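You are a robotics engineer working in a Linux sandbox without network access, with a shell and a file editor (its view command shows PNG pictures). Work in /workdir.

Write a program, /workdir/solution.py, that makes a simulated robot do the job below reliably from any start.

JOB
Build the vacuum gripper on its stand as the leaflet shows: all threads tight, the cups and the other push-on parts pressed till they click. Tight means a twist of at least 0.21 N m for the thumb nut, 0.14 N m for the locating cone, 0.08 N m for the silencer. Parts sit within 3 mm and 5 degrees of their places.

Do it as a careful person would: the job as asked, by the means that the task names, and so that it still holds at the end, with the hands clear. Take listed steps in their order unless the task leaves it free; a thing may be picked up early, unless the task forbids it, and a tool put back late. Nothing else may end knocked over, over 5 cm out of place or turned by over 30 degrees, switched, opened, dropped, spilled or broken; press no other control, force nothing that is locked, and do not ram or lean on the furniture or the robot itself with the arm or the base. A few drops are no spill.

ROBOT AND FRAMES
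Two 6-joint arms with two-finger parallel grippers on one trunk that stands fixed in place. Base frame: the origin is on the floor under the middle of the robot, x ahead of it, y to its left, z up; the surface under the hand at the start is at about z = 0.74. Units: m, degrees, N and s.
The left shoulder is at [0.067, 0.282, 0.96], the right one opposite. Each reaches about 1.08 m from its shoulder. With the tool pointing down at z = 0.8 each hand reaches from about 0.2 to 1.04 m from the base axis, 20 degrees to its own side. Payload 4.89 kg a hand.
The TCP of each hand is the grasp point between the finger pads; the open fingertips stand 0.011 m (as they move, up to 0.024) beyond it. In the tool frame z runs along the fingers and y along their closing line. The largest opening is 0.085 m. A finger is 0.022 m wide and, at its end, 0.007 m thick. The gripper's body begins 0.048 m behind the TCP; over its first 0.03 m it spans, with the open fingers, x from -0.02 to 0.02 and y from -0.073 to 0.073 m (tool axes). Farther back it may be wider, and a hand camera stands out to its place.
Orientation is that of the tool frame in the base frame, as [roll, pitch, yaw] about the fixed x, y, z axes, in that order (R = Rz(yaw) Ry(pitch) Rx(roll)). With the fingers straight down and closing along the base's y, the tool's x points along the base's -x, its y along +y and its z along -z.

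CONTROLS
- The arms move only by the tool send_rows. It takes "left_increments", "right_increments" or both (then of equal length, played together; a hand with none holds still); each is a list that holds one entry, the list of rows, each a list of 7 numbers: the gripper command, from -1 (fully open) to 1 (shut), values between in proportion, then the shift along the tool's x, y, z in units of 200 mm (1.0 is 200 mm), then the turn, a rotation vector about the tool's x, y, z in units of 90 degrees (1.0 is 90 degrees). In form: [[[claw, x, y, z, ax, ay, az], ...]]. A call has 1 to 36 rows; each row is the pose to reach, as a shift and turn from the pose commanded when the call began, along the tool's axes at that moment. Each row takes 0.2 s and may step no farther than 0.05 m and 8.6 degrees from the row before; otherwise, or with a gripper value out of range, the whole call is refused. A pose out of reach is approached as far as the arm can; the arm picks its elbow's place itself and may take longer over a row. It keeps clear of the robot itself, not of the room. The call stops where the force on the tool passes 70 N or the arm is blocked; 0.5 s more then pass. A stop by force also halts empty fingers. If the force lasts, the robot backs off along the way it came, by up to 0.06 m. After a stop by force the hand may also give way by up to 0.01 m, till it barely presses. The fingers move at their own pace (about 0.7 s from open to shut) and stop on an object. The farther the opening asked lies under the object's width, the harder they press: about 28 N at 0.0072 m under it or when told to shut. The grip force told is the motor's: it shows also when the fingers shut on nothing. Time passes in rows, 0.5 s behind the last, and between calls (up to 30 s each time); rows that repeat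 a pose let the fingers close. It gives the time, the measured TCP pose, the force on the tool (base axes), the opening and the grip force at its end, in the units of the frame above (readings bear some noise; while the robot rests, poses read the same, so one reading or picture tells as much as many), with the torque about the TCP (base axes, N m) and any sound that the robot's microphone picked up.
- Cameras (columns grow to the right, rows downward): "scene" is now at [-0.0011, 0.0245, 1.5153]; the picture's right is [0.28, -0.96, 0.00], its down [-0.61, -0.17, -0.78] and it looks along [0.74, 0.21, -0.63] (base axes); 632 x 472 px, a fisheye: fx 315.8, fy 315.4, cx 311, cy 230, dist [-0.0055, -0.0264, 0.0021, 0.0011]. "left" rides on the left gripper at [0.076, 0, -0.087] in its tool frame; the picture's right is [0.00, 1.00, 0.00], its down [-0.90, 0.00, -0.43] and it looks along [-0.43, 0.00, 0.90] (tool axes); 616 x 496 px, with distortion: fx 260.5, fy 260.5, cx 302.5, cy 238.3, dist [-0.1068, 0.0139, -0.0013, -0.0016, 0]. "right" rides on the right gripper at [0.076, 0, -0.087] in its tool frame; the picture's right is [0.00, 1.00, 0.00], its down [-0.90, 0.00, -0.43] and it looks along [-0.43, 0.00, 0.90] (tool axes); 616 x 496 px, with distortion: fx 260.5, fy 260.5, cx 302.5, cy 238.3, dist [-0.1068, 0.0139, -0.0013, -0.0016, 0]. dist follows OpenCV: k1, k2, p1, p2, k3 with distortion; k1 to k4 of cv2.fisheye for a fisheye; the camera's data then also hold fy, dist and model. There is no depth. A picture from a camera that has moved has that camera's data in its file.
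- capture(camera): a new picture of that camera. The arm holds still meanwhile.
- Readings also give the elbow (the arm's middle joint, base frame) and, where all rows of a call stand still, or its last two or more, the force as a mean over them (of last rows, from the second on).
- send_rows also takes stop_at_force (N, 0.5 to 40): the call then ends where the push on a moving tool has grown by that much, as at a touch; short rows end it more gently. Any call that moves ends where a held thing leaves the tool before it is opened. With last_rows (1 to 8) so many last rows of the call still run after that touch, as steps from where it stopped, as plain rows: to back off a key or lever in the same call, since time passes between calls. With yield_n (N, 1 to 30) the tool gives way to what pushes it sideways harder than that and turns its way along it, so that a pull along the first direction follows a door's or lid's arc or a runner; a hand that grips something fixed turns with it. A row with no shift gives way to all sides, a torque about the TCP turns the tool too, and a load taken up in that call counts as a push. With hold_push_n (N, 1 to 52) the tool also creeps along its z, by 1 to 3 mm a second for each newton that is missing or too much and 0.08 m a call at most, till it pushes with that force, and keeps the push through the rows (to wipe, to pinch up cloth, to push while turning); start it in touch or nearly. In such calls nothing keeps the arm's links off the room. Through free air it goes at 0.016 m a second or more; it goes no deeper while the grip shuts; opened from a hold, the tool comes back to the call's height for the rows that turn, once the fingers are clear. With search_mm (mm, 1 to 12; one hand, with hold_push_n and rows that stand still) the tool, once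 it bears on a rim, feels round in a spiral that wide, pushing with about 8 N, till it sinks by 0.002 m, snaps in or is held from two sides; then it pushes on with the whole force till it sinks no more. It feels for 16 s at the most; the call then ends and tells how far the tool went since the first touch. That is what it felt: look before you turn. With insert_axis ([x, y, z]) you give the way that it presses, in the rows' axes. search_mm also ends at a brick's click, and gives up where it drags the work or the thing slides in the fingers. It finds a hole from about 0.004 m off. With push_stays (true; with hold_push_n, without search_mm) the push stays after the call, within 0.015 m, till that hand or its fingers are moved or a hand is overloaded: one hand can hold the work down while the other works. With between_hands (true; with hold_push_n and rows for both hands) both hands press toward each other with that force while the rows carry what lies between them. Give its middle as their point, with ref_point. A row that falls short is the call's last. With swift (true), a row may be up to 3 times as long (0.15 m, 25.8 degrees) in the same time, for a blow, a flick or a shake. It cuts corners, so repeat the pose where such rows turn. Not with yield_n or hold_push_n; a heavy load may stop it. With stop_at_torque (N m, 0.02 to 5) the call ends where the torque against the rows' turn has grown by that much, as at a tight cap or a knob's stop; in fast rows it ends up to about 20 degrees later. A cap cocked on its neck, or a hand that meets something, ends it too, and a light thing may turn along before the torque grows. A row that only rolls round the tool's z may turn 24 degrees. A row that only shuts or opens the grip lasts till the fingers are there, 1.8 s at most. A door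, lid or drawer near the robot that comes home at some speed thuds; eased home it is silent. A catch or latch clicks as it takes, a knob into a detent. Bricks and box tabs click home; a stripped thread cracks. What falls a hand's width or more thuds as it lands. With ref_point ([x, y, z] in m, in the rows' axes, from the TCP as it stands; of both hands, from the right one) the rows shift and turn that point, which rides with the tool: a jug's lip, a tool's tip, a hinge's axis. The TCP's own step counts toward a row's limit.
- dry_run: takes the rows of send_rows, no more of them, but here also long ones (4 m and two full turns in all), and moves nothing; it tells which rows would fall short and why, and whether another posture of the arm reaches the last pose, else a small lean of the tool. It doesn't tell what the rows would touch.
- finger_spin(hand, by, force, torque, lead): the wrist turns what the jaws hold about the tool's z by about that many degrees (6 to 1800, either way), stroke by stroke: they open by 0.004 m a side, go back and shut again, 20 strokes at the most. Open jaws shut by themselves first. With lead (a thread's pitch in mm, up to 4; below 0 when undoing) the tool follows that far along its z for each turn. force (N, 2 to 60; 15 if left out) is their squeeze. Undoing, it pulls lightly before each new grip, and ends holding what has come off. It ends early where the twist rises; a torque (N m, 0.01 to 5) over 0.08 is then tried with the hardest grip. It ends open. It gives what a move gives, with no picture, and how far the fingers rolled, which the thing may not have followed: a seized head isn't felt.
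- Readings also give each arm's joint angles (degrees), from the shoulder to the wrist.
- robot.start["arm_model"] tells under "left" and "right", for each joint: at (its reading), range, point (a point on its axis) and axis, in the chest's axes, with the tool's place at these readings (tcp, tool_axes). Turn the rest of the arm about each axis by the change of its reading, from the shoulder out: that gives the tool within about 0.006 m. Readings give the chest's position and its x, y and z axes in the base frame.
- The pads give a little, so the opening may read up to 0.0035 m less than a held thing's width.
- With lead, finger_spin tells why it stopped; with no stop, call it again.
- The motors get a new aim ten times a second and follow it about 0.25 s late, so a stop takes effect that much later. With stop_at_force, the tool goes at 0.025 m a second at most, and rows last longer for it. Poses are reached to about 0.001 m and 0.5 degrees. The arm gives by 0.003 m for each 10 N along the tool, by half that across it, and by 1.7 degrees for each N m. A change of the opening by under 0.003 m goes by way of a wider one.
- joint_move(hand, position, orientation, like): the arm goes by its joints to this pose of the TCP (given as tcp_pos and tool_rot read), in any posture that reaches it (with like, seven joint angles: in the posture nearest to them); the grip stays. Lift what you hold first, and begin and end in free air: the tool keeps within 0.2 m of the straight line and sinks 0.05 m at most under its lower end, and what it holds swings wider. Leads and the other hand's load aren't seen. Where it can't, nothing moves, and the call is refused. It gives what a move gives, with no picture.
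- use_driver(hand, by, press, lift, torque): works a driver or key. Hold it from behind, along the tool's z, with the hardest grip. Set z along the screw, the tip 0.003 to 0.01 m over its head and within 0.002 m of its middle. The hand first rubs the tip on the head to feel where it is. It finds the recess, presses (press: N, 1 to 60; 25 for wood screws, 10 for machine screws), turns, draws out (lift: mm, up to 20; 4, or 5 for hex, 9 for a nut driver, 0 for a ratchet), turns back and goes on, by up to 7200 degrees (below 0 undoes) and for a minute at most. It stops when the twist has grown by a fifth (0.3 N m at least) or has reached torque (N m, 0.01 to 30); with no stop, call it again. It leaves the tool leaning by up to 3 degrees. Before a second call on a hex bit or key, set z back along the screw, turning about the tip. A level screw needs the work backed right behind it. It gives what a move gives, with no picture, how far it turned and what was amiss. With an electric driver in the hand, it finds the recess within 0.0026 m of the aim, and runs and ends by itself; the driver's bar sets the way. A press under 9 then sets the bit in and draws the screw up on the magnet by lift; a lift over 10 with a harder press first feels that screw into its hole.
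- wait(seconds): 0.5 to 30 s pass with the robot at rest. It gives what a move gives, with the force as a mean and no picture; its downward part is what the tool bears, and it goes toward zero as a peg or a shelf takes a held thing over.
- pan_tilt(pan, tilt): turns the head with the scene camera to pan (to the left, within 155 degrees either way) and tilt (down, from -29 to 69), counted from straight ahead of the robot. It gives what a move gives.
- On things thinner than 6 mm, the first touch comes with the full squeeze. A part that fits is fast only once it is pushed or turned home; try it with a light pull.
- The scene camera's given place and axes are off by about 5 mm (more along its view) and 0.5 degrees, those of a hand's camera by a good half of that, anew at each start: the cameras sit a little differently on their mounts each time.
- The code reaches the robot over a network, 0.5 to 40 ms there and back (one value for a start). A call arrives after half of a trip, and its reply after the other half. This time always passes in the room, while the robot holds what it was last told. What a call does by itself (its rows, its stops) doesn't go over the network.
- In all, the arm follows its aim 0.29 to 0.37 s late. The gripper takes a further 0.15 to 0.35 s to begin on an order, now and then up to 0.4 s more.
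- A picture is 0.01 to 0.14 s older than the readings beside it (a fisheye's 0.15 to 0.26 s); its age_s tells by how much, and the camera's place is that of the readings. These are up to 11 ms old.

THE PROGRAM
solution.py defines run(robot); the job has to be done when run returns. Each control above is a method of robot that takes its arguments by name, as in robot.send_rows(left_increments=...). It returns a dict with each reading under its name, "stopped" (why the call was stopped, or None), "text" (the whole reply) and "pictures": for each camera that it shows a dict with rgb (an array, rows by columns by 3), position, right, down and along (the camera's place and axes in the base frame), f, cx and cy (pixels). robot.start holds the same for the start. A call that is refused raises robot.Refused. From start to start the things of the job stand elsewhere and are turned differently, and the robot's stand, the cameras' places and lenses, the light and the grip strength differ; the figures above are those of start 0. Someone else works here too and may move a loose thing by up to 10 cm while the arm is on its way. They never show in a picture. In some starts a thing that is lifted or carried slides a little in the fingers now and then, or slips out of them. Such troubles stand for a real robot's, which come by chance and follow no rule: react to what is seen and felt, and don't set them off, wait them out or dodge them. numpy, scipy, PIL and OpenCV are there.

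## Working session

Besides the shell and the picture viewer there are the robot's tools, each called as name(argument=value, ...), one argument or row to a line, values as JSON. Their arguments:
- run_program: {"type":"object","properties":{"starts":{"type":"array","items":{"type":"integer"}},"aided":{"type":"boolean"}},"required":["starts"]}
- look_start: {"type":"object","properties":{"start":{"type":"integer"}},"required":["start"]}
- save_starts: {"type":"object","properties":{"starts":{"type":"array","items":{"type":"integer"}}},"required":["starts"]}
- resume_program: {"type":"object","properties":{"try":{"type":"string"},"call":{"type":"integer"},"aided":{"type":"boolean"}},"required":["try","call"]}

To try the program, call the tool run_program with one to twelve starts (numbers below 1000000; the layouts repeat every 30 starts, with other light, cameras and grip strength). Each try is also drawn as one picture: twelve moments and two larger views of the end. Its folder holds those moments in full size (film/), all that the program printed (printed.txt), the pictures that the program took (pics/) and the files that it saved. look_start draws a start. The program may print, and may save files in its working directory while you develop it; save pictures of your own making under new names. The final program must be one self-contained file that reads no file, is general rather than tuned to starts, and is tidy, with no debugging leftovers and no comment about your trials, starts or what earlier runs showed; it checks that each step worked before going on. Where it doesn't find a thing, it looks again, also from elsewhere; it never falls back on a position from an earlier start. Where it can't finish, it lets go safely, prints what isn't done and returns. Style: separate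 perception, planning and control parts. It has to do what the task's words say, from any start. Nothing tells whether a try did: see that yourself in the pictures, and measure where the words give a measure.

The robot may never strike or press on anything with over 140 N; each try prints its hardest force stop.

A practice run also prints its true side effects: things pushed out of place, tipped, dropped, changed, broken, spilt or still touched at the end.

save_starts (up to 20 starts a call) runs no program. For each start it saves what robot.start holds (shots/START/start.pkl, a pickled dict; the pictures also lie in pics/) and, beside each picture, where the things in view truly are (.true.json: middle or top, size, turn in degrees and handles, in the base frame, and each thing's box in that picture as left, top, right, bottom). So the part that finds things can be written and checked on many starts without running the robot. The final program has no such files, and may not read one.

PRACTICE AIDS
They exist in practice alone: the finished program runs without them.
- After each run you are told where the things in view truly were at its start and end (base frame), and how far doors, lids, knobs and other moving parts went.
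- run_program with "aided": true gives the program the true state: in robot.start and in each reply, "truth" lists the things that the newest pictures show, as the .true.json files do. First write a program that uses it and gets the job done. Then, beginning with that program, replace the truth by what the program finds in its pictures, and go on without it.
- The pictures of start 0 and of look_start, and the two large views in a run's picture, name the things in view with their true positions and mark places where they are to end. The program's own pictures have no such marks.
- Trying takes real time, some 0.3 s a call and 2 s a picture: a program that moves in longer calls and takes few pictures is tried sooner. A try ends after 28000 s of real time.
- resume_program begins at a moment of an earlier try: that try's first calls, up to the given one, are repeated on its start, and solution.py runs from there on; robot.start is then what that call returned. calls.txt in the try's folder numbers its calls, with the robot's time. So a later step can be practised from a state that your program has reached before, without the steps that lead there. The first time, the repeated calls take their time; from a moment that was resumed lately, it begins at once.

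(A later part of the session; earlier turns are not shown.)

```bash
cd /workdir && cat p/a_geometry.py && cat src/collect.py
```

```text
"""Builds the vacuum gripper on its stand, step by step as the leaflet shows.

Parts of this file: geometry, the kit, perception, planning, control, the job.
Lengths are in metres (the kit's drawings in millimetres), angles in degrees.
"""
import itertools
import math
from dataclasses import dataclass, field

import cv2
import numpy as np
from scipy import ndimage
from scipy.spatial.transform import Rotation

# ======================================================================================
# Geometry
# ======================================================================================

MM = 0.001
TABLE = 0.74
UP = np.array([0.0, 0.0, 1.0])


def frame(place=(0, 0, 0), turn=(0, 0, 0)):
    """A 4 x 4 pose from a place and a rotation vector."""
    pose = np.eye(4)
    pose[:3, :3] = cv2.Rodrigues(np.radians(np.array(turn, float)))[0]
    pose[:3, 3] = place
    return pose


def inverse(pose):
    return np.linalg.inv(pose)


def apply(pose, points):
    return np.asarray(points) @ pose[:3, :3].T + pose[:3, 3]


def shifted(pose, by):
    return frame(by) @ pose


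def raised(pose, by):
    return shifted(pose, by * UP)


def turn_of(pose):
    """The rotation vector of a pose."""
    return Rotation.from_matrix(pose[:3, :3]).as_rotvec(degrees=True)


def wrap(angle):
    return (angle + 180) % 360 - 180


def heading(vector):
    return math.degrees(math.atan2(vector[1], vector[0]))


def distance(a, b):
    """Level distance between two poses."""
    return math.hypot(a[0, 3] - b[0, 3], a[1, 3] - b[1, 3])


def tool_pose(place, yaw, pitch=0.0):
    """The tool with a level closing line. At yaw 0 the camera is on the robot's side;
    a positive pitch points the fingers away from the camera's side."""
    return frame(place, (0, 0, yaw)) @ frame(turn=(0, 180 - pitch, 0))


def yaw_pitch(tool):
    yaw = heading(tool[:3, 1]) - 90
    ahead = tool[0, 2] * math.cos(math.radians(yaw)) + tool[1, 2] * math.sin(math.radians(yaw))
    return wrap(yaw), math.degrees(math.atan2(ahead, -tool[2, 2]))


def fingertip(gap):
    """How far the fingertips stand beyond the TCP at this opening."""
    return math.sqrt(0.0571 ** 2 - (gap / 2 - 0.0054) ** 2) - 0.0324


class Arm:
    """Closed-form reach of one arm, from the model that the robot gives."""

    ROLL_LIMIT = 168

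    def __init__(self, start, side):
        model = start["arm_model"][side]
        points = np.array(model["point"]) + start["chest position"]
        across, along = np.array(model["axis"][1]), np.array(model["axis"][6])
        tcp = np.array(model["tcp"]) + start["chest position"]
        self.base = points[0]
        self.offset = float((points[6] - points[0]) @ across)
        self.upper = float(np.linalg.norm(np.cross(points[3] - points[1], across)))
        self.fore = float(np.linalg.norm(np.cross(points[4] - points[3], across)))
        self.wrist = float(np.linalg.norm(np.cross(points[6] - points[5], along)))
        self.hand = abs(float((tcp - points[5]) @ along))

    def _wrist(self, tool):
        """Azimuth of the arm's plane, its normal, the wrist's centre and the wrist's link."""
        centre = tool[:3, 3] - self.hand * tool[:3, 2]
        out = centre - self.base
        azimuth = heading(out) - math.degrees(math.asin(np.clip(self.offset / math.hypot(out[0], out[1]), -1, 1)))
        normal = np.array([-math.sin(math.radians(azimuth)), math.cos(math.radians(azimuth)), 0.0])
        link = np.cross(tool[:3, 2], normal)
        return azimuth, normal, centre, link / np.linalg.norm(link)

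    def azimuth(self, tool):
        return self._wrist(tool)[0]

    def slack(self, tool):
        """By how much the arm could stretch farther."""
        _, normal, centre, link = self._wrist(tool)
        span = centre - self.wrist * link - self.offset * normal - self.base
        return self.upper + self.fore - float(np.linalg.norm(span))

    def roll(self, tool):
        """The last joint's angle, counted like a yaw."""
        link = self._wrist(tool)[3]
        return math.degrees(math.atan2(-link @ tool[:3, 1], -link @ tool[:3, 0]))

    def reaches(self, tool, slack=0.008):
        return self.slack(tool) >= slack and abs(self.roll(tool)) <= self.ROLL_LIMIT

    def drawn_in(self, tool, slack=0.008):
        """The pose, moved toward the arm's base as far as needed to reach it."""
        for _ in range(6):
            lack = slack - self.slack(tool)
            if lack <= 1e-4:
                break
            inward = (self.base - tool[:3, 3]) * (1, 1, 0)
            tool = shifted(tool, inward * lack / np.linalg.norm(inward))
        return tool

    def spine(self, tool):
        """Points along the middle of the forearm and the wrist."""
        _, normal, centre, link = self._wrist(tool)
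        bend = centre - self.wrist * link
        end = bend - self.offset * normal
        length = min(float(np.linalg.norm(end - self.base)), self.upper + self.fore)
        along = (end - self.base) / np.linalg.norm(end - self.base)
        foot = (self.upper ** 2 - self.fore ** 2 + length ** 2) / (2 * length)
        elbow = self.base + foot * along + math.sqrt(max(self.upper ** 2 - foot ** 2, 0)) * np.cross(along, normal)
        corners = [elbow, (elbow + end) / 2, end, bend, bend - 0.03 * link, centre, centre + 0.08 * tool[:3, 2]]
        return np.vstack([np.linspace(a, b, 4) for a, b in zip(corners, corners[1:])])

    def between(self, start, goal, step=0.045):
        """Poses from start to goal, which turn the way that the last joint allows."""
        ends = []
        for pose in (start, goal):
            (yaw, pitch), azimuth = yaw_pitch(pose), self.azimuth(pose)
            ends.append(np.array([*pose[:3, 3], azimuth + wrap(yaw - azimuth), pitch]))
        change = ends[1] - ends[0]
        count = max(1, math.ceil(np.linalg.norm(change[:3]) / step), math.ceil(math.hypot(*change[3:]) / 8))
        stops = [ends[0] + change * (i + 1) / count for i in range(count)]
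        return [tool_pose(stop[:3], stop[3], stop[4]) for stop in stops]

import pickle
class Hand:
    def __init__(self, robot, side):
        self.robot, self.side, self.arm = robot, side, Arm(robot.start, side)
        self.claw = -1.0
        self._note(robot.start)
        self.aim, self.doubt = self.tool, 1.0
    def _note(self, reply):
        self.reply = reply
        self.tool = frame(reply[self.side + "_tcp_pos"])
        self.tool[:3, :3] = Rotation.from_euler("xyz", reply[self.side + "_tool_rot"], degrees=True).as_matrix()
        self.gap = reply[self.side + "_finger_gap"]
    def follow(self, poses, **options):
        poses = list(poses) + poses[-1:]
        for first in range(0, len(poses), 18):
            part = poses[first:first + 18]
            steps = [inverse(self.aim) @ pose for pose in part]
            rows = [[self.claw, *map(float, step[:3, 3] / 0.2), *map(float, turn_of(step) / 90)] for step in steps]
            self._note(self.robot.send_rows(**{self.side + "_increments": [rows]}, **options))
            if self.reply['stopped']: print(self.reply['stopped'])
            self.aim = self.tool
            if np.linalg.norm(self.tool[:3,3]-part[-1][:3,3])>.005: print('short', self.reply['text'][-300:])
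    def go(self, pose):
        self.follow([self.arm.drawn_in(p) for p in self.arm.between(self.aim, pose)])
def run(robot):
    S = []
    H = {s: Hand(robot, s) for s in ('left', 'right')}
    def shot(h, name):
        r = robot.capture(camera=h.side); h._note(r); d = dict(r['pictures'][h.side]); d['rgb'] = cv2.imencode('.png', d['rgb'])[1]
        S.append(dict(name=name, side=h.side, pic=d, tool=h.tool, gap=h.gap, truth=r.get('truth')))
    sg = dict(left=1, right=-1)
    for s, h in H.items(): h.go(tool_pose([.45, .6 * sg[s], 1.05], 0))
    for s, h in H.items():
        k = sg[s]
        for y in (.55, .33, .11): h.go(tool_pose([.76, y * k, .97], 0)); shot(h, 'near')
        h.go(tool_pose([.78, -.02 * k, .92], 90 * k)); shot(h, 'cal')
        h.go(tool_pose([.78, .04 * k, .92], 165 * k - 25 * k)); shot(h, 'cal')
        h.go(tool_pose([.82, .12 * k, .92], -90 * k)); shot(h, 'cal')
        for y in (.11, .33, .55): h.go(tool_pose([.93, y * k, .97], 0, 10)); shot(h, 'far')
        h.go(tool_pose([.45, .6 * k, 1.05], 0))
    pickle.dump(dict(shots=S, start={k: v for k, v in robot.start.items() if k != 'pictures'}), open('survey.pkl', 'wb'))
```

```bash
cd /workdir && cat src/base0.py && cat src/exp2.py && cat fitdims.py
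```

```text
import numpy as np, cv2, math, pickle
from scipy.spatial.transform import Rotation as Rot, Slerp

class Cam:
    def __init__(self, d):
        self.d = d
        self.rgb = d.get('rgb')
        self.p = np.array(d['position'], float)
        R = np.array([d['right'], d['down'], d['along']], float).T
        u, _, vt = np.linalg.svd(R)
        self.R = u @ vt
        self.K = np.array([[d['f'], 0, d['cx']], [0, d.get('fy', d['f']), d['cy']], [0, 0, 1.]])
        self.dist = np.array(d['dist'], float)
        self.fish = d['model'] == 'fisheye'
    def project(self, P):
        P = np.asarray(P, float)
        Q = (P.reshape(-1, 3) - self.p) @ self.R
        x, y = Q[:, 0] / Q[:, 2], Q[:, 1] / Q[:, 2]
        r2 = x * x + y * y
        if self.fish:
            r = np.sqrt(r2) + 1e-12; t = np.arctan(r); k = self.dist
            s = t * (1 + k[0] * t**2 + k[1] * t**4 + k[2] * t**6 + k[3] * t**8) / r
            xd, yd = x * s, y * s
        else:
            k1, k2, p1, p2, k3 = self.dist
            s = 1 + k1 * r2 + k2 * r2**2 + k3 * r2**3
            xd = x * s + 2 * p1 * x * y + p2 * (r2 + 2 * x * x)
            yd = y * s + p1 * (r2 + 2 * y * y) + 2 * p2 * x * y
        return np.stack([self.K[0, 0] * xd + self.K[0, 2], self.K[1, 1] * yd + self.K[1, 2]], -1).reshape(P.shape[:-1] + (2,))
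    def rays(self, uv):
        uv = np.asarray(uv, float).reshape(-1, 1, 2)
        if self.fish:
            n = cv2.fisheye.undistortPoints(uv, self.K, self.dist)
        else:
            n = cv2.undistortPointsIter(uv, self.K, self.dist, None, None, (3, 50, 1e-9))
        n = np.c_[n.reshape(-1, 2), np.ones(len(uv))]
        n /= np.linalg.norm(n, axis=1, keepdims=True)
        return n @ self.R.T
    def on_plane(self, uv, z):
        r = self.rays(uv)
        return self.p + r * ((z - self.p[2]) / r[:, 2:3])

def rpy(a): return Rot.from_euler('xyz', a, degrees=True).as_matrix()
def Rz(a): return Rot.from_euler('z', a, degrees=True).as_matrix()
def Ry(a): return Rot.from_euler('y', a, degrees=True).as_matrix()
def Rx(a): return Rot.from_euler('x', a, degrees=True).as_matrix()
DOWN = np.diag([-1., 1, -1])
def down(yaw=0): return Rz(yaw) @ DOWN
CAM_P = np.array([0.076, 0, -0.087])
CAM_R = np.array([[0, 1, 0], [-0.903, 0, -0.43], [-0.43, 0, 0.903]]).T

class Arm:
    def __init__(self, robot, side):
        self.robot, self.side = robot, side
        self.claw = -1.0
        self.take(robot.start)
    def take(self, r):
        self.r = r
        s = self.side
        self.p = np.array(r[s + '_tcp_pos']); self.R = rpy(r[s + '_tool_rot'])
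        self.f = np.array(r[s + '_ft_force']); self.m = np.array(r[s + '_moment']); self.gap = r[s + '_finger_gap']
        return r
    def rows(self, p, R, step=0.04, turn=8.0, claw=None):
        claw = self.claw if claw is None else claw
        dp = self.R.T @ (np.asarray(p) - self.p)
        rv = Rot.from_matrix(self.R.T @ R).as_rotvec(degrees=True)
        n = max(1, int(np.ceil(max(np.linalg.norm(dp) / step, np.linalg.norm(rv) / turn))))
        return [[claw, *(dp * (i + 1) / n / 0.2), *(rv * (i + 1) / n / 90)] for i in range(n)]
    def send(self, rows, **kw):
        rows = [[float(v) for v in r] for r in rows]
        return self.take(self.robot.send_rows(**{self.side + '_increments': [rows]}, **kw))
    def goto(self, p, R=None, step=0.04, turn=8.0, **kw):
        R = self.R if R is None else R
        while True:
            rows = self.rows(p, R, step, turn)
            r = self.send(rows[:36], **kw)
            if len(rows) <= 36 or r['stopped']: return r
    def look(self, eye, target, up=None, yaw=None):
        eye, target = np.asarray(eye, float), np.asarray(target, float)
        z = target - eye; z /= np.linalg.norm(z)
        x = Rz(yaw or 0) @ np.array([0, 1., 0]); x -= z * (x @ z); x /= np.linalg.norm(x)
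        Rc = np.array([x, np.cross(z, x), z]).T
        R = Rot.from_matrix(Rc @ CAM_R.T).as_matrix()
        return eye - R @ CAM_P, R

class Kin:
    def __init__(self, start, side):
        m = start['arm_model'][side]
        self.idx = [i for i in range(7) if np.linalg.norm(m['axis'][i]) > 0.5]
        self.q0 = np.array(m['at'])[self.idx]
        self.rng = np.array(m['range'])[self.idx]
        A = np.array(start['chest axes']).T; c = np.array(start['chest position'])
        self.pt = np.array(m['point'])[self.idx] @ A.T + c
        ax = np.array(m['axis'])[self.idx] @ A.T
        self.ax = ax / np.linalg.norm(ax, axis=1, keepdims=True)
        self.tcp = A @ np.array(m['tcp']) + c
        self.R0 = Rot.from_matrix(A @ np.array(m['tool_axes']).T).as_matrix()
    def fk(self, q):
        R, t = np.eye(3), np.zeros(3)
        pts, axs = [], []
        for p, a, d in zip(self.pt, self.ax, np.radians(q - self.q0)):
            pts.append(R @ p + t); axs.append(R @ a)
            Q = cv2.Rodrigues(a * d)[0]
            t = t + R @ (p - Q @ p); R = R @ Q
        return R @ self.tcp + t, R @ self.R0, np.array(pts), np.array(axs)
    def ik(self, p, R, q=None):
        q = (self.q0 if q is None else q).copy()
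        for _ in range(60):
            pc, Rc, pts, axs = self.fk(q)
            e = np.r_[p - pc, 0.3 * cv2.Rodrigues(R @ Rc.T)[0].ravel()]
            if np.linalg.norm(e) < 1e-4: return q, True
            J = np.r_[np.cross(axs, pc - pts).T, 0.3 * axs.T]
            dq = np.degrees(J.T @ np.linalg.solve(J @ J.T + 1e-4 * np.eye(6), e))
            q = np.clip(q + dq * min(1, 20 / np.abs(dq).max()), self.rng[:, 0], self.rng[:, 1])
        return q, False

def tip(gap): return 0.011 - 0.0434 + math.sqrt(0.0571**2 - (gap / 2 - 0.0054)**2)
def ori(yaw, lean=(0, 0)):
    return Rot.from_rotvec([lean[1], -lean[0], 0], degrees=True).as_matrix() @ down(yaw)
class H(Arm):
    def __init__(self, robot, side):
        super().__init__(robot, side); self.reset(); self.claw = 1 - 2 * min(self.gap, .085) / .085 if robot.start[side + '_gripper_force'] < 5 else 1
    def reset(self): self.cp, self.cR, self.var = self.p.copy(), self.R.copy(), 1.0
    def yawlean(self):
        R = self.cR
        z = R[:, 2]; a = np.cross([0, 0, -1], z); s = np.linalg.norm(a)
        rv = a / max(s, 1e-9) * math.atan2(s, -z[2])
        Q = Rot.from_rotvec(rv).as_matrix().T @ R
        yaw = math.degrees(math.atan2(-Q[1, 0], -Q[0, 0]))
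        q = self.r[self.side + '_joint angles']
        g = q[6] - q[0] if self.side == 'left' else q[0] - q[6]
        return g + (yaw - g + 180) % 360 - 180, np.degrees([-rv[1], rv[0]])
    def move(self, p, yaw=None, lean=None, step=0.045, **kw):
        y0, l0 = self.yawlean()
        yaw = y0 if yaw is None else yaw; lean = l0 if lean is None else np.array(lean, float)
        p = np.array(p, float); p0 = self.cp
        n = max(1, math.ceil(max(np.linalg.norm(p - p0) / step, math.hypot(yaw - y0, np.linalg.norm(lean - l0)) / 8)))
        ps = [(p0 + (p - p0) * t, ori(y0 + (yaw - y0) * t, l0 + (lean - l0) * t)) for t in (np.arange(n) + 1) / n]
        m = 21 if abs(yaw - y0) > 160 else 36
        for k in range(0, n, m):
            rows = [[self.claw, *(self.cR.T @ (a - self.cp) / .2), *(Rot.from_matrix(self.cR.T @ b).as_rotvec(degrees=True) / 90)] for a, b in ps[k:k + m]]
            r = self.send(rows, **kw); a, b = ps[k:k + m][-1]
            if r['stopped'] or np.linalg.norm(a - self.p) > .004: self.reset(); break
            self.var += (np.linalg.norm(a - self.cp) / .2)**2 + .05; g = self.var / (self.var + 1); self.var *= 1 - g
            self.cp = a + g * (self.p - a); self.cR = Rot.from_rotvec(g * Rot.from_matrix(self.R @ b.T).as_rotvec()).as_matrix() @ b
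        return r
    def fine(self, p, yaw, lean=(0, 0), tol=.0005, n=5):
        for i in range(n):
            if i: self.cp = self.cp + .5 * (self.p - self.cp)
            self.move(p, yaw, lean)
            if np.hypot(*(self.p - p)[:2]) < tol: break
    def grip(self, gap):
        self.claw = float(np.clip(1 - 2 * gap / 0.085, -1, 1))
        return self.send([[self.claw, 0, 0, 0, 0, 0, 0]])
    def push(self, n, rows=8, **kw):
        self.send([[self.claw, 0, 0, 0, 0, 0, 0]] * rows, hold_push_n=n, **kw); self.reset()
    def say(self, tag, z=None):
        r = self.r
        skip = ('left_', 'right_', 'chest', 'head', 'time_s', 'left joints allow', 'right joints allow')
        extra = [l.replace("the commanded pose now lies on the row's line, as far along as the tool got", '').replace('the force on the tool changed by as much as was asked', 'F') for l in r['text'].split('\n') if not l.startswith(skip)]
        print(tag, 't', r['time_s'], 'p', np.round(self.p * 1000, 1), '' if z is None else 'd %s' % np.round((self.p - z) * 1000, 1), 'yaw %.1f' % r[self.side + '_tool_rot'][2], 'f', self.f, 'm', self.m, 'gap', self.gap, r[self.side + '_gripper_force'], extra or '')
    def pick(self, at, width, h, yaw, lean=(0, 0), extra=0.011):
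        z = ori(yaw, lean)[:, 2]
        p = np.array(at) + [0, 0, h] - z * tip(width)
        self.move([*self.cp[:2], max(self.cp[2], .95)])
        self.move([*p[:2], .95], yaw, lean); self.grip(width + extra)
        self.move(p + [0, 0, .06], yaw, lean); self.fine(p + [0, 0, .05], yaw, lean); self.move(p, yaw, lean, step=.005, stop_at_force=4); self.fine(p, yaw, lean)
        self.grip(0); self.say('grip', p)
        self.off = self.p - at; self.off[:2] -= ((self.off - (p - at)) @ self.R[:, 1]) * self.R[:2, 1]; self.w = width
        self.move([*p[:2], .95])
SHOTS = []
def shot(robot, h, tag):
    d = robot.capture(camera=h.side)['pictures'][h.side]
    SHOTS.append(dict(name=tag, side=h.side, pic=d, p=h.p, R=h.R, gap=h.gap))
    pickle.dump(SHOTS, open('shots.pkl', 'wb'))
ST = np.array([.8548, .0502, .785])
def seat(x, y, z): return ST + Rz(-90.5) @ np.array([x, y, z]) / 1000

def put(h, at, yaw=0, lean=(0, 0)):
    g = np.array(at) + h.off
    h.move([*g[:2], .95], yaw, lean); h.move(g + [0, 0, .006], yaw, lean)
    h.move(g - [0, 0, .004], yaw, lean, step=.002, stop_at_force=3); h.say('put', g)
    h.grip(h.w + .015); h.move([*g[:2], .95])
def mate(h, at, entry, yaw=0, lean=(0, 0), n=10, need=.002):
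    g = np.array(at) + h.off
    h.move([*g[:2], .96], yaw, lean); h.move(g + [0, 0, entry + .012], yaw, lean); h.fine(g + [0, 0, entry + .004], yaw, lean); h.say('hover', g)
    h.move(g - [0, 0, .004], yaw, lean, step=.002, stop_at_force=3); h.say('insert', g)
    h.ax = [float(v) for v in h.cR.T @ [0, 0, -1]]
    if h.p[2] - g[2] > entry - need: h.push(n, search_mm=3, insert_axis=h.ax); h.say('search', g)
    return g
def press(h, g, forces=(5, 10, 15, 20, 25, 30)):
    for n in forces:
        h.push(n, rows=5, insert_axis=h.ax); h.say('push%d' % n, g)
        if 'click' in h.r['text']: print(h.r.keys()); break
def leave(robot, h, g, rad=.03):
    h.grip(h.w + .012); h.move(h.cp + [0, 0, .07]); truth(robot, h, g, rad)
def truth(robot, h, at, rad=.03):
    r = robot.capture(camera=h.side); d = r['pictures'][h.side]
    SHOTS.append(dict(name='', side=h.side, pic=d, p=h.p, R=h.R, gap=h.gap)); pickle.dump(SHOTS, open('shots.pkl', 'wb'))
    for t in r.get('truth', []):
        if np.hypot(*(np.array(t['centre'][:2]) - at[:2])) < rad: print('   T', t['name'], t['centre'], t['yaw'], t['tilt'], t['foot_top_z'])
def spin(robot, h, g, torque, lead=1.25, n=4, by=1800):
    for i in range(n):
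        h.take(robot.finger_spin(hand=h.side, by=by, lead=lead, torque=torque)); h.reset(); h.say('spin', g)
        truth(robot, h, g)
        if h.r['fingers rolled'] < by - 30: break
    h.claw = 1 - 2 * h.gap / .085
"""offline: refine dims + mounts"""
import sys; sys.path.insert(0,'src')
from base0 import *
from scipy.optimize import least_squares
np.set_printoptions(suppress=True,precision=3,linewidth=200)
def box(x0,x1,y0,y1,z0,z1): return ('box',np.array([[x0,y0,z0],[x1,y1,z1]],float)/1000)
def rev(x,y,prof): return ('rev',np.array([x,y])/1000,np.array(prof,float)/1000)
def peg(x,y,r,z0,z1,c=1.0): return rev(x,y,[(r,z0),(r,z1-c),(r-c,z1)])
def ring(x,y,z,r): return ('ring',np.array([x,y,z,r])/1000)
def samples(prims,C,step=0.002):
    """list of (prim idx, kind, params arrays)"""
    out=[]
    for k,p in enumerate(prims):
        if p[0]=='box':
            lo,hi=p[1]; fr=[];T=[];S=[]
            for a in range(3):
                b,c=(a+1)%3,(a+2)%3; n=max(1,int((hi[a]-lo[a])/(step*1.5)))
                for i in (0,1):
                    for j in (0,1):
                        fb=(C[b]>hi[b]) if i else (C[b]<lo[b]); fc=(C[c]>hi[c]) if j else (C[c]<lo[c])
                        if not(fb or fc): continue
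                        f=np.zeros((n,3)); f[:,a]=(np.arange(n)+.5)/n; f[:,b]=i; f[:,c]=j
                        fr.append(f); T.append(np.tile(np.eye(3)[a],(n,1))); S.append(np.full(n,fb!=fc))
            if fr: out.append((k,np.vstack(fr),np.vstack(T),np.concatenate(S)))
        elif p[0]=='ring':
            th=np.linspace(0,2*np.pi,20,endpoint=False)
            out.append((k,th,np.c_[-np.sin(th),np.cos(th),0*th],np.ones(20,bool)))
        else:
            c=C[:2]-p[1]; rho=np.hypot(*c); phi=np.arctan2(c[1],c[0]); pr=p[2]
            full=np.vstack([[0,pr[0,1]],pr,[0,pr[-1,1]]]); d=np.diff(full,axis=0)
            U=[];TH=[];T=[];S=[]
            for i in range(len(pr)):
                n=max(10,int(2*np.pi*pr[i,0]/step*1.5)); th=np.linspace(0,2*np.pi,n,endpoint=False)
                f=[d[j,1]*(rho*np.cos(th-phi)-pr[i,0])-d[j,0]*(C[2]-pr[i,1])>0 for j in (i,i+1)]
                m=f[0]!=f[1]
                U+= [i]*m.sum(); TH+=list(th[m]); T+=list(np.c_[-np.sin(th),np.cos(th),0*th][m]); S+=[True]*m.sum()
                if i+1<len(pr) and abs(d[i+1,1])>1e-6:
                    dr,dz=d[i+1]; v=(pr[i,0]+dr*(C[2]-pr[i,1])/dz)/rho
                    if abs(v)<1:
                        n=int(np.hypot(dr,dz)/step*1.5)
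                        for t in (phi+np.arccos(v),phi-np.arccos(v)):
                            U+=list(i+(np.arange(n)+.5)/max(n,1)); TH+=[t]*n; T+=[np.array([dr*np.cos(t),dr*np.sin(t),dz])/np.hypot(dr,dz)]*n; S+=[True]*n
            if U: out.append((k,np.c_[U,TH],np.array(T),np.array(S)))
    return out
def points(prims,sm):
    P=[]
    for k,f,_,_ in sm:
        p=prims[k]
        if p[0]=='box': P.append(p[1][0]+f*(p[1][1]-p[1][0]))
        elif p[0]=='ring': P.append(p[1][:3]+p[1][3]*np.c_[np.cos(f),np.sin(f),0*f])
        else:
            i=np.arange(len(p[2])); r=np.interp(f[:,0],i,p[2][:,0]); z=np.interp(f[:,0],i,p[2][:,1])
            P.append(np.c_[p[1][0]+r*np.cos(f[:,1]),p[1][1]+r*np.sin(f[:,1]),z])
    return np.vstack(P)
def hidden(prims,P,C,eps=0.00025):
    D=C-P; D[np.abs(D)<1e-9]=1e-9; h=np.zeros(len(P),bool)
    for p in prims:
        if p[0]=='box':
            a=(p[1][0]+eps-P)/D; b=(p[1][1]-eps-P)/D
            h|=np.maximum(np.minimum(a,b).max(1),0)<np.minimum(np.maximum(a,b).min(1),1)
        elif p[0]=='rev':
            Q=P[:,:2]-p[1]
            for j,((r0,z0),(r1,z1)) in enumerate(zip(p[2][:-1],p[2][1:])):
                if z1-z0<1e-6: continue
                a=(z0+eps-P[:,2])/D[:,2]; b=(z1-eps-P[:,2])/D[:,2]
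                s0=np.maximum(np.minimum(a,b),0); s1=np.minimum(np.maximum(a,b),1)
                k=(r1-r0)/(z1-z0); ra=r0-eps+k*(P[:,2]-z0); rb=k*D[:,2]
                A=(D[:,:2]**2).sum(1)-rb**2; B=(Q*D[:,:2]).sum(1)-ra*rb; Cc=(Q**2).sum(1)-ra**2
                sv=np.clip(-B/np.where(np.abs(A)<1e-12,1e-12,A),s0,s1)
                h|=(s0<s1)&(np.min([A*s*s+2*B*s+Cc for s in (s0,s1,sv)],0)<0)
    return h
def measure(img,uv,n,L):
    o=np.arange(-L-1,L+1.01,0.5); t=np.c_[-n[:,1],n[:,0]]
    pr=0
    for w in (-0.8,0,0.8):
        q=(uv[:,None]+o[None,:,None]*n[:,None]+w*t[:,None]).astype(np.float32)
        pr=pr+cv2.remap(img,q[...,0],q[...,1],cv2.INTER_CUBIC)/3
    g=np.linalg.norm(pr[:,2:]-pr[:,:-2],axis=2); o=o[1:-1]
    pk=(g[:,1:-1]>=g[:,:-2])&(g[:,1:-1]>g[:,2:])
    sc=pk*g[:,1:-1]*np.exp(-.5*(o[1:-1]/(0.6*L))**2)
    j=sc.argmax(1)+1; i=np.arange(len(j)); a,b,c=g[i,j-1],g[i,j],g[i,j+1]
    return o[j]+0.5*0.5*(a-c)/np.minimum(a-2*b+c,-1e-6), b*(sc.max(1)>0)

D0=dict(s_w=60,s_l=70,s_bl=70,s_top=50,s_t=12,s_bw=70,s_bt=8,s_px=30,s_py=35,s_r1=5,s_r2=3.5,s_ph=16,
 b_pw=45,b_pl=65,b_pt=6,b_l=162,b_w=18,b_top=26,b_hx=30,b_hy=35,b_h1=5.5,b_h2=4,b_qx=18,b_qy=50,b_q1=5,b_q2=4,b_qh=10,b_ex=25,b_e1=3,b_e2=5,b_eh=10,b_sx=90,b_sr=4,b_sh=26,b_cx=145,b_cr=4,b_ch=10,b_ri=14,b_ro=18,b_rh=8,
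 a_l=108,a_w=12,a_t=12,a_h=4.5,a_sx=90,a_nh=5,a_r=6,a_sh=43,a_tr=3.5,a_th=53,
 e_l=40,e_w=15,e_t=28,e_x1=26,e_x2=26,e_r1=3.5,e_r2=4,e_h1=10,e_h2=10,
 cup_r0=10,cup_z0=10,cup_r1=16,cup_z1=17,cup_r2=11,cup_z2=22,cup_r3=18,cup_h=30,
 nut_r0=10,nut_z0=5,nut_r=14,nut_h=20,nut_b=4,sil_r=10.5,sil_z=37,sil_r1=8,sil_h=40,cone_r=12,cone_z=48,cone_r1=4,cone_h=70,
 plug_r=10,plug_z=28,plug_r1=6,plug_r2=7.5,plug_h=46,sen_r=9,sen_h=56,fil_r=13,fil_z=30,fil_r1=9,fil_h=34,spr_r=8.5,spr_h=24)
def shapes(d):
    class g: pass
    g.__dict__ ; g=type('g',(),d)
    S={}
    S['stand']=[box(-g.s_w,g.s_w,-g.s_l,g.s_l,g.s_top-g.s_t,g.s_top),box(-g.s_bw,g.s_bw,-g.s_bl,g.s_bl,0,g.s_bt),peg(-g.s_px,-g.s_py,g.s_r1,g.s_top,g.s_top+g.s_ph),peg(g.s_px,g.s_py,g.s_r2,g.s_top,g.s_top+g.s_ph),rev(0,0,[(35,g.s_bt),(35,g.s_top-g.s_t)])]
    t=g.b_top
    S['beam']=[box(-g.b_pw,g.b_pw,-g.b_pl,g.b_pl,0,g.b_pt),box(-g.b_l,g.b_l,-g.b_w,g.b_w,g.b_pt,t),ring(-g.b_hx,-g.b_hy,g.b_pt,g.b_h1),ring(g.b_hx,g.b_hy,g.b_pt,g.b_h2),
       peg(-g.b_qx,g.b_qy,g.b_q1,g.b_pt,g.b_pt+g.b_qh),peg(g.b_qx,-g.b_qy,g.b_q2,g.b_pt,g.b_pt+g.b_qh),peg(-g.b_ex,0,g.b_e1,t,t+g.b_eh),peg(g.b_ex,0,g.b_e2,t,t+g.b_eh)]
    for s in (-1,1):
        x=s*g.b_sx
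        S['beam']+=[peg(x,0,g.b_sr,t,t+g.b_sh,.5),peg(s*g.b_cx,0,g.b_cr,t,t+g.b_ch,.5),box(x+g.b_ri,x+g.b_ro,-g.b_w,g.b_w,t,t+g.b_rh),box(x-g.b_ro,x-g.b_ri,-g.b_w,g.b_w,t,t+g.b_rh)]
    S['arm']=[box(-g.a_w,g.a_w,-g.a_l,g.a_l,0,g.a_t),ring(0,0,g.a_t,g.a_h)]+[rev(0,s*g.a_sx,[(g.a_r,g.a_t+g.a_nh),(g.a_r,g.a_sh),(g.a_tr,g.a_sh),(g.a_tr,g.a_th-1),(g.a_tr-1,g.a_th)]) for s in (-1,1)]
    S['ejector']=[box(-g.e_l,g.e_l,-g.e_w,g.e_w,0,g.e_t),peg(-g.e_x1,0,g.e_r1,g.e_t,g.e_t+g.e_h1,.5),peg(g.e_x2,0,g.e_r2,g.e_t,g.e_t+g.e_h2)]
    S['cup']=[rev(0,0,[(g.cup_r0,0),(g.cup_r0,g.cup_z0),(g.cup_r1,g.cup_z1),(g.cup_r2,g.cup_z2),(g.cup_r3,g.cup_h-1),(g.cup_r3,g.cup_h)])]
    S['nut']=[rev(0,0,[(g.nut_r0,0),(g.nut_r0,g.nut_z0),(g.nut_r,g.nut_z0),(g.nut_r,g.nut_h)]),ring(0,0,g.nut_h,g.nut_b)]
    S['sil']=[rev(0,0,[(g.sil_r,0),(g.sil_r,g.sil_z),(g.sil_r1,g.sil_h)])]
    S['cone']=[rev(0,0,[(g.cone_r,0),(g.cone_r,g.cone_z),(g.cone_r1,g.cone_h)])]
    S['plug']=[rev(0,0,[(g.plug_r,0),(g.plug_r,g.plug_z),(g.plug_r1,g.plug_z+3),(g.plug_r1,g.plug_h-8),(g.plug_r2,g.plug_h-6),(g.plug_r2,g.plug_h-3),(g.plug_r2-2,g.plug_h)])]
    S['sensor']=[rev(0,0,[(g.sen_r,0),(g.sen_r,g.sen_h-2),(g.sen_r-2,g.sen_h)])]
    S['filt']=[rev(0,0,[(g.fil_r,0),(g.fil_r,g.fil_z),(g.fil_r1,g.fil_h)])]
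    S['spring']=[rev(0,0,[(g.spr_r,0),(g.spr_r,g.spr_h)])]
    return S
B0=[('stand',.84,.05,-90),('beam',.886,.223,28),('arm',.819,.397,-89),('arm',.88,.476,101),('ejector',.696,-.247,118),('cup',.645,-.359,0),('cup',.704,-.094,0),('cup',1.022,-.104,0),('cup',1.003,-.225,0),('nut',.764,-.37,0),('nut',.966,-.047,0),
  ('sil',.766,-.413,0),('cone',.825,-.391,0),('cone',.908,-.133,0),('plug',.875,-.2,0),('sensor',.85,-.092,0),('filt',.973,-.398,0),('spring',.754,-.093,0),('spring',.746,.023,0),('spring',.753,-.054,0),('spring',.809,-.096,0)]
FING=np.array([[0,496],[0,400],[50,400],[80,360],[150,335],[190,282],[220,282],[220,340],[200,400],[410,400],[388,340],[388,282],[420,282],[460,335],[530,360],[560,400],[616,400],[616,496]],np.int32)
sh=pickle.load(open('runs/006_start0/shots.pkl','rb'))
X=dict(D0)
for i,b in enumerate(B0): X.update({f'x{i}':b[1]*1000,f'y{i}':b[2]*1000,f'w{i}':b[3]})
for s in 'lr':
    for k in ('mx','my','mz','rx','ry','rz','bx','by','bz'): X[s+k]=0.
import os
if os.path.exists('dims.pkl') and len(sys.argv)>1: X.update(pickle.load(open('dims.pkl','rb')))
for a in sys.argv[2:]:
    if '=' in a: X[a.split('=')[0]]=float(a.split('=')[1])
base=[Cam(s['pic']) for s in sh]
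def cam(i,X):
    c=Cam.__new__(Cam); c.__dict__.update(base[i].__dict__); s=sh[i]['side'][0]
    c.p=c.p+c.R@np.array([X[s+'mx'],X[s+'my'],X[s+'mz']])/1000+np.array([X[s+'bx'],X[s+'by'],X[s+'bz']])/1000
    c.R=c.R@cv2.Rodrigues(np.radians([X[s+'rx'],X[s+'ry'],X[s+'rz']]))[0]
    return c
def pose(j,X):
    a=math.radians(X[f'w{j}']); return np.array([[math.cos(a),-math.sin(a),0],[math.sin(a),math.cos(a),0],[0,0,1]]),np.array([X[f'x{j}']/1000,X[f'y{j}']/1000,0.74])
imgs=[cv2.GaussianBlur(c.rgb.astype(np.float32),(0,0),0.6) for c in base]
mask=np.zeros((496,616),np.uint8); cv2.fillPoly(mask,[FING],1); mask[:6]=1; mask[:,:6]=1; mask[:,-6:]=1; mask[-6:]=1
def observe(X,L,maxd=0.24):
    S=shapes(X); obs=[]
    for i in range(len(sh)):
        c=cam(i,X); loc=[(pose(j,X)) for j in range(len(B0))]
        for j,b in enumerate(B0):
            R,t=loc[j]; C=R.T@(c.p-t)
            if np.linalg.norm(C)>maxd+0.03*(j<2) or ((t-c.p)@c.R[:,2])<0.02: continue
            sm=samples(S[b[0]],C); P=points(S[b[0]],sm)@R.T+t; T=np.vstack([s[2] for s in sm])@R.T; sil=np.concatenate([s[3] for s in sm])
            Q=(P-c.p)@c.R; ok=(Q[:,2]>0.03)&(np.hypot(Q[:,0],Q[:,1])<1.5*Q[:,2])
            uv=c.project(P); ok&=mask[np.clip(uv[:,1],0,495).astype(int),np.clip(uv[:,0],0,615).astype(int)]==0
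            if ok.sum()<5: continue
            for k,b2 in enumerate(B0):
                R2,t2=loc[k]
                if np.linalg.norm(t2-c.p)<0.45: ok&=~hidden(S[b2[0]],(P-t2)@R2,R2.T@(c.p-t2))
            d=c.project(P+1e-4*T)-uv; n=np.c_[d[:,1],-d[:,0]]/(np.linalg.norm(d,axis=1,keepdims=True)+1e-12)
            if ok.sum()<5: continue
            off,g=measure(imgs[i],uv,n,L); vis=ok.copy(); ok&=g>6
            if ok.sum()<5: continue
            obs.append(dict(i=i,j=j,sm=sm,ok=ok,q=(uv+off[:,None]*n)[ok],n=n[ok],w=(np.minimum(g/25,1)*np.where(sil,1,.5))[ok],uv=uv[vis]))
    return obs
def res(X,obs,sel=None):
    S=shapes(X); cams={}; out=[]
    for o in obs:
        if sel and not sel(o): out.append(None); continue
        if o['i'] not in cams: cams[o['i']]=cam(o['i'],X)
        R,t=pose(o['j'],X); P=points(S[B0[o['j']][0]],o['sm'])[o['ok']]@R.T+t
        out.append(((cams[o['i']].project(P)-o['q'])*o['n']).sum(1))
    return out
PRE=dict(s='stand',b='beam',a='arm',e='ejector',cup='cup',nut='nut',sil='sil',cone='cone',plug='plug',sen='sensor',fil='filt',spr='spring')
def selector(k):
    if '_' in k: return lambda o:B0[o['j']][0]==PRE[k.split('_')[0]]
    if k[0] in 'xyw': return lambda o:o['j']==int(k[1:])
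    return lambda o:sh[o['i']]['side'][0]==k[0]
def solve(X,keys,L,c):
    obs=observe(X,L); r0=res(X,obs); r=np.concatenate(r0); w0=np.concatenate([o['w'] for o in obs])
    J=np.zeros((len(r),len(keys)),np.float32)
    for a,k in enumerate(keys):
        Y=dict(X); Y[k]+=0.02
        J[:,a]=np.concatenate([np.zeros(len(u)) if v is None else (v-u)/0.02 for u,v in zip(r0,res(Y,obs,selector(k)))])
    dx=np.zeros(len(keys))
    for _ in range(8):
        e=r+J@dx; w=w0/(1+(e/c)**2)
        H=J.T@(J*w[:,None])+np.eye(len(keys))*1.0; dx=-np.linalg.solve(H,J.T@(w*r))
    for k,v in zip(keys,dx): X[k]+=float(v)
    print(L,len(r),'med',np.median(np.abs(r)).round(3),np.median(np.abs(e)).round(3),flush=True)
    return obs
def overlay(X,idx,name,scale=2,crop=(58,20,558,340),cols=2):
    obs=observe(X,2,0.35); ims=[]
    for i in idx:
        im=cv2.resize(base[i].rgb,None,fx=scale,fy=scale,interpolation=cv2.INTER_CUBIC)
        for o in obs:
            if o['i']==i:
                for u in o['uv']: cv2.circle(im,tuple(np.round(((u+.5)*scale-.5)*16).astype(int)),16,(255,0,255),-1,cv2.LINE_AA,4)
        ims.append(im[crop[1]*scale:crop[3]*scale,crop[0]*scale:crop[2]*scale])
    while len(ims)%cols: ims.append(ims[0]*0)
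    cv2.imwrite(f'v/{name}.png',np.vstack([np.hstack(ims[k:k+cols]) for k in range(0,len(ims),cols)])[...,::-1])
if __name__=='__main__':
    poses=[k for k in X if k[0] in 'xy' or (k[0]=='w' and int(k[1:])<5)]
    mounts=[s+k for s in 'lr' for k in ('mx','my','mz','rx','ry','rz')]+['rbx','rby','rbz','lbz']
    dims=list(D0)
    if len(sys.argv)==1:
        for L in (10,7,5): solve(X,poses+mounts+['s_top','s_w','s_bw','b_top','a_t','e_t'],L,L/3)
        for L in (6,4): solve(X,poses+mounts+dims,L,L/4)
    for L in (6,4,3,2,2): solve(X,poses+mounts+dims,L,L/5)
    pickle.dump(X,open('dims.pkl','wb'))
    print({k:round(X[k],2) for k in dims}); print({k:round(X[k],2) for k in mounts})
    for j,b in enumerate(B0): print(b,round(X[f'x{j}']-b[1]*1000,2),round(X[f'y{j}']-b[2]*1000,2),round(X[f'w{j}'],2))
    overlay(X,[0,27,7,8,23,30],'a')
```

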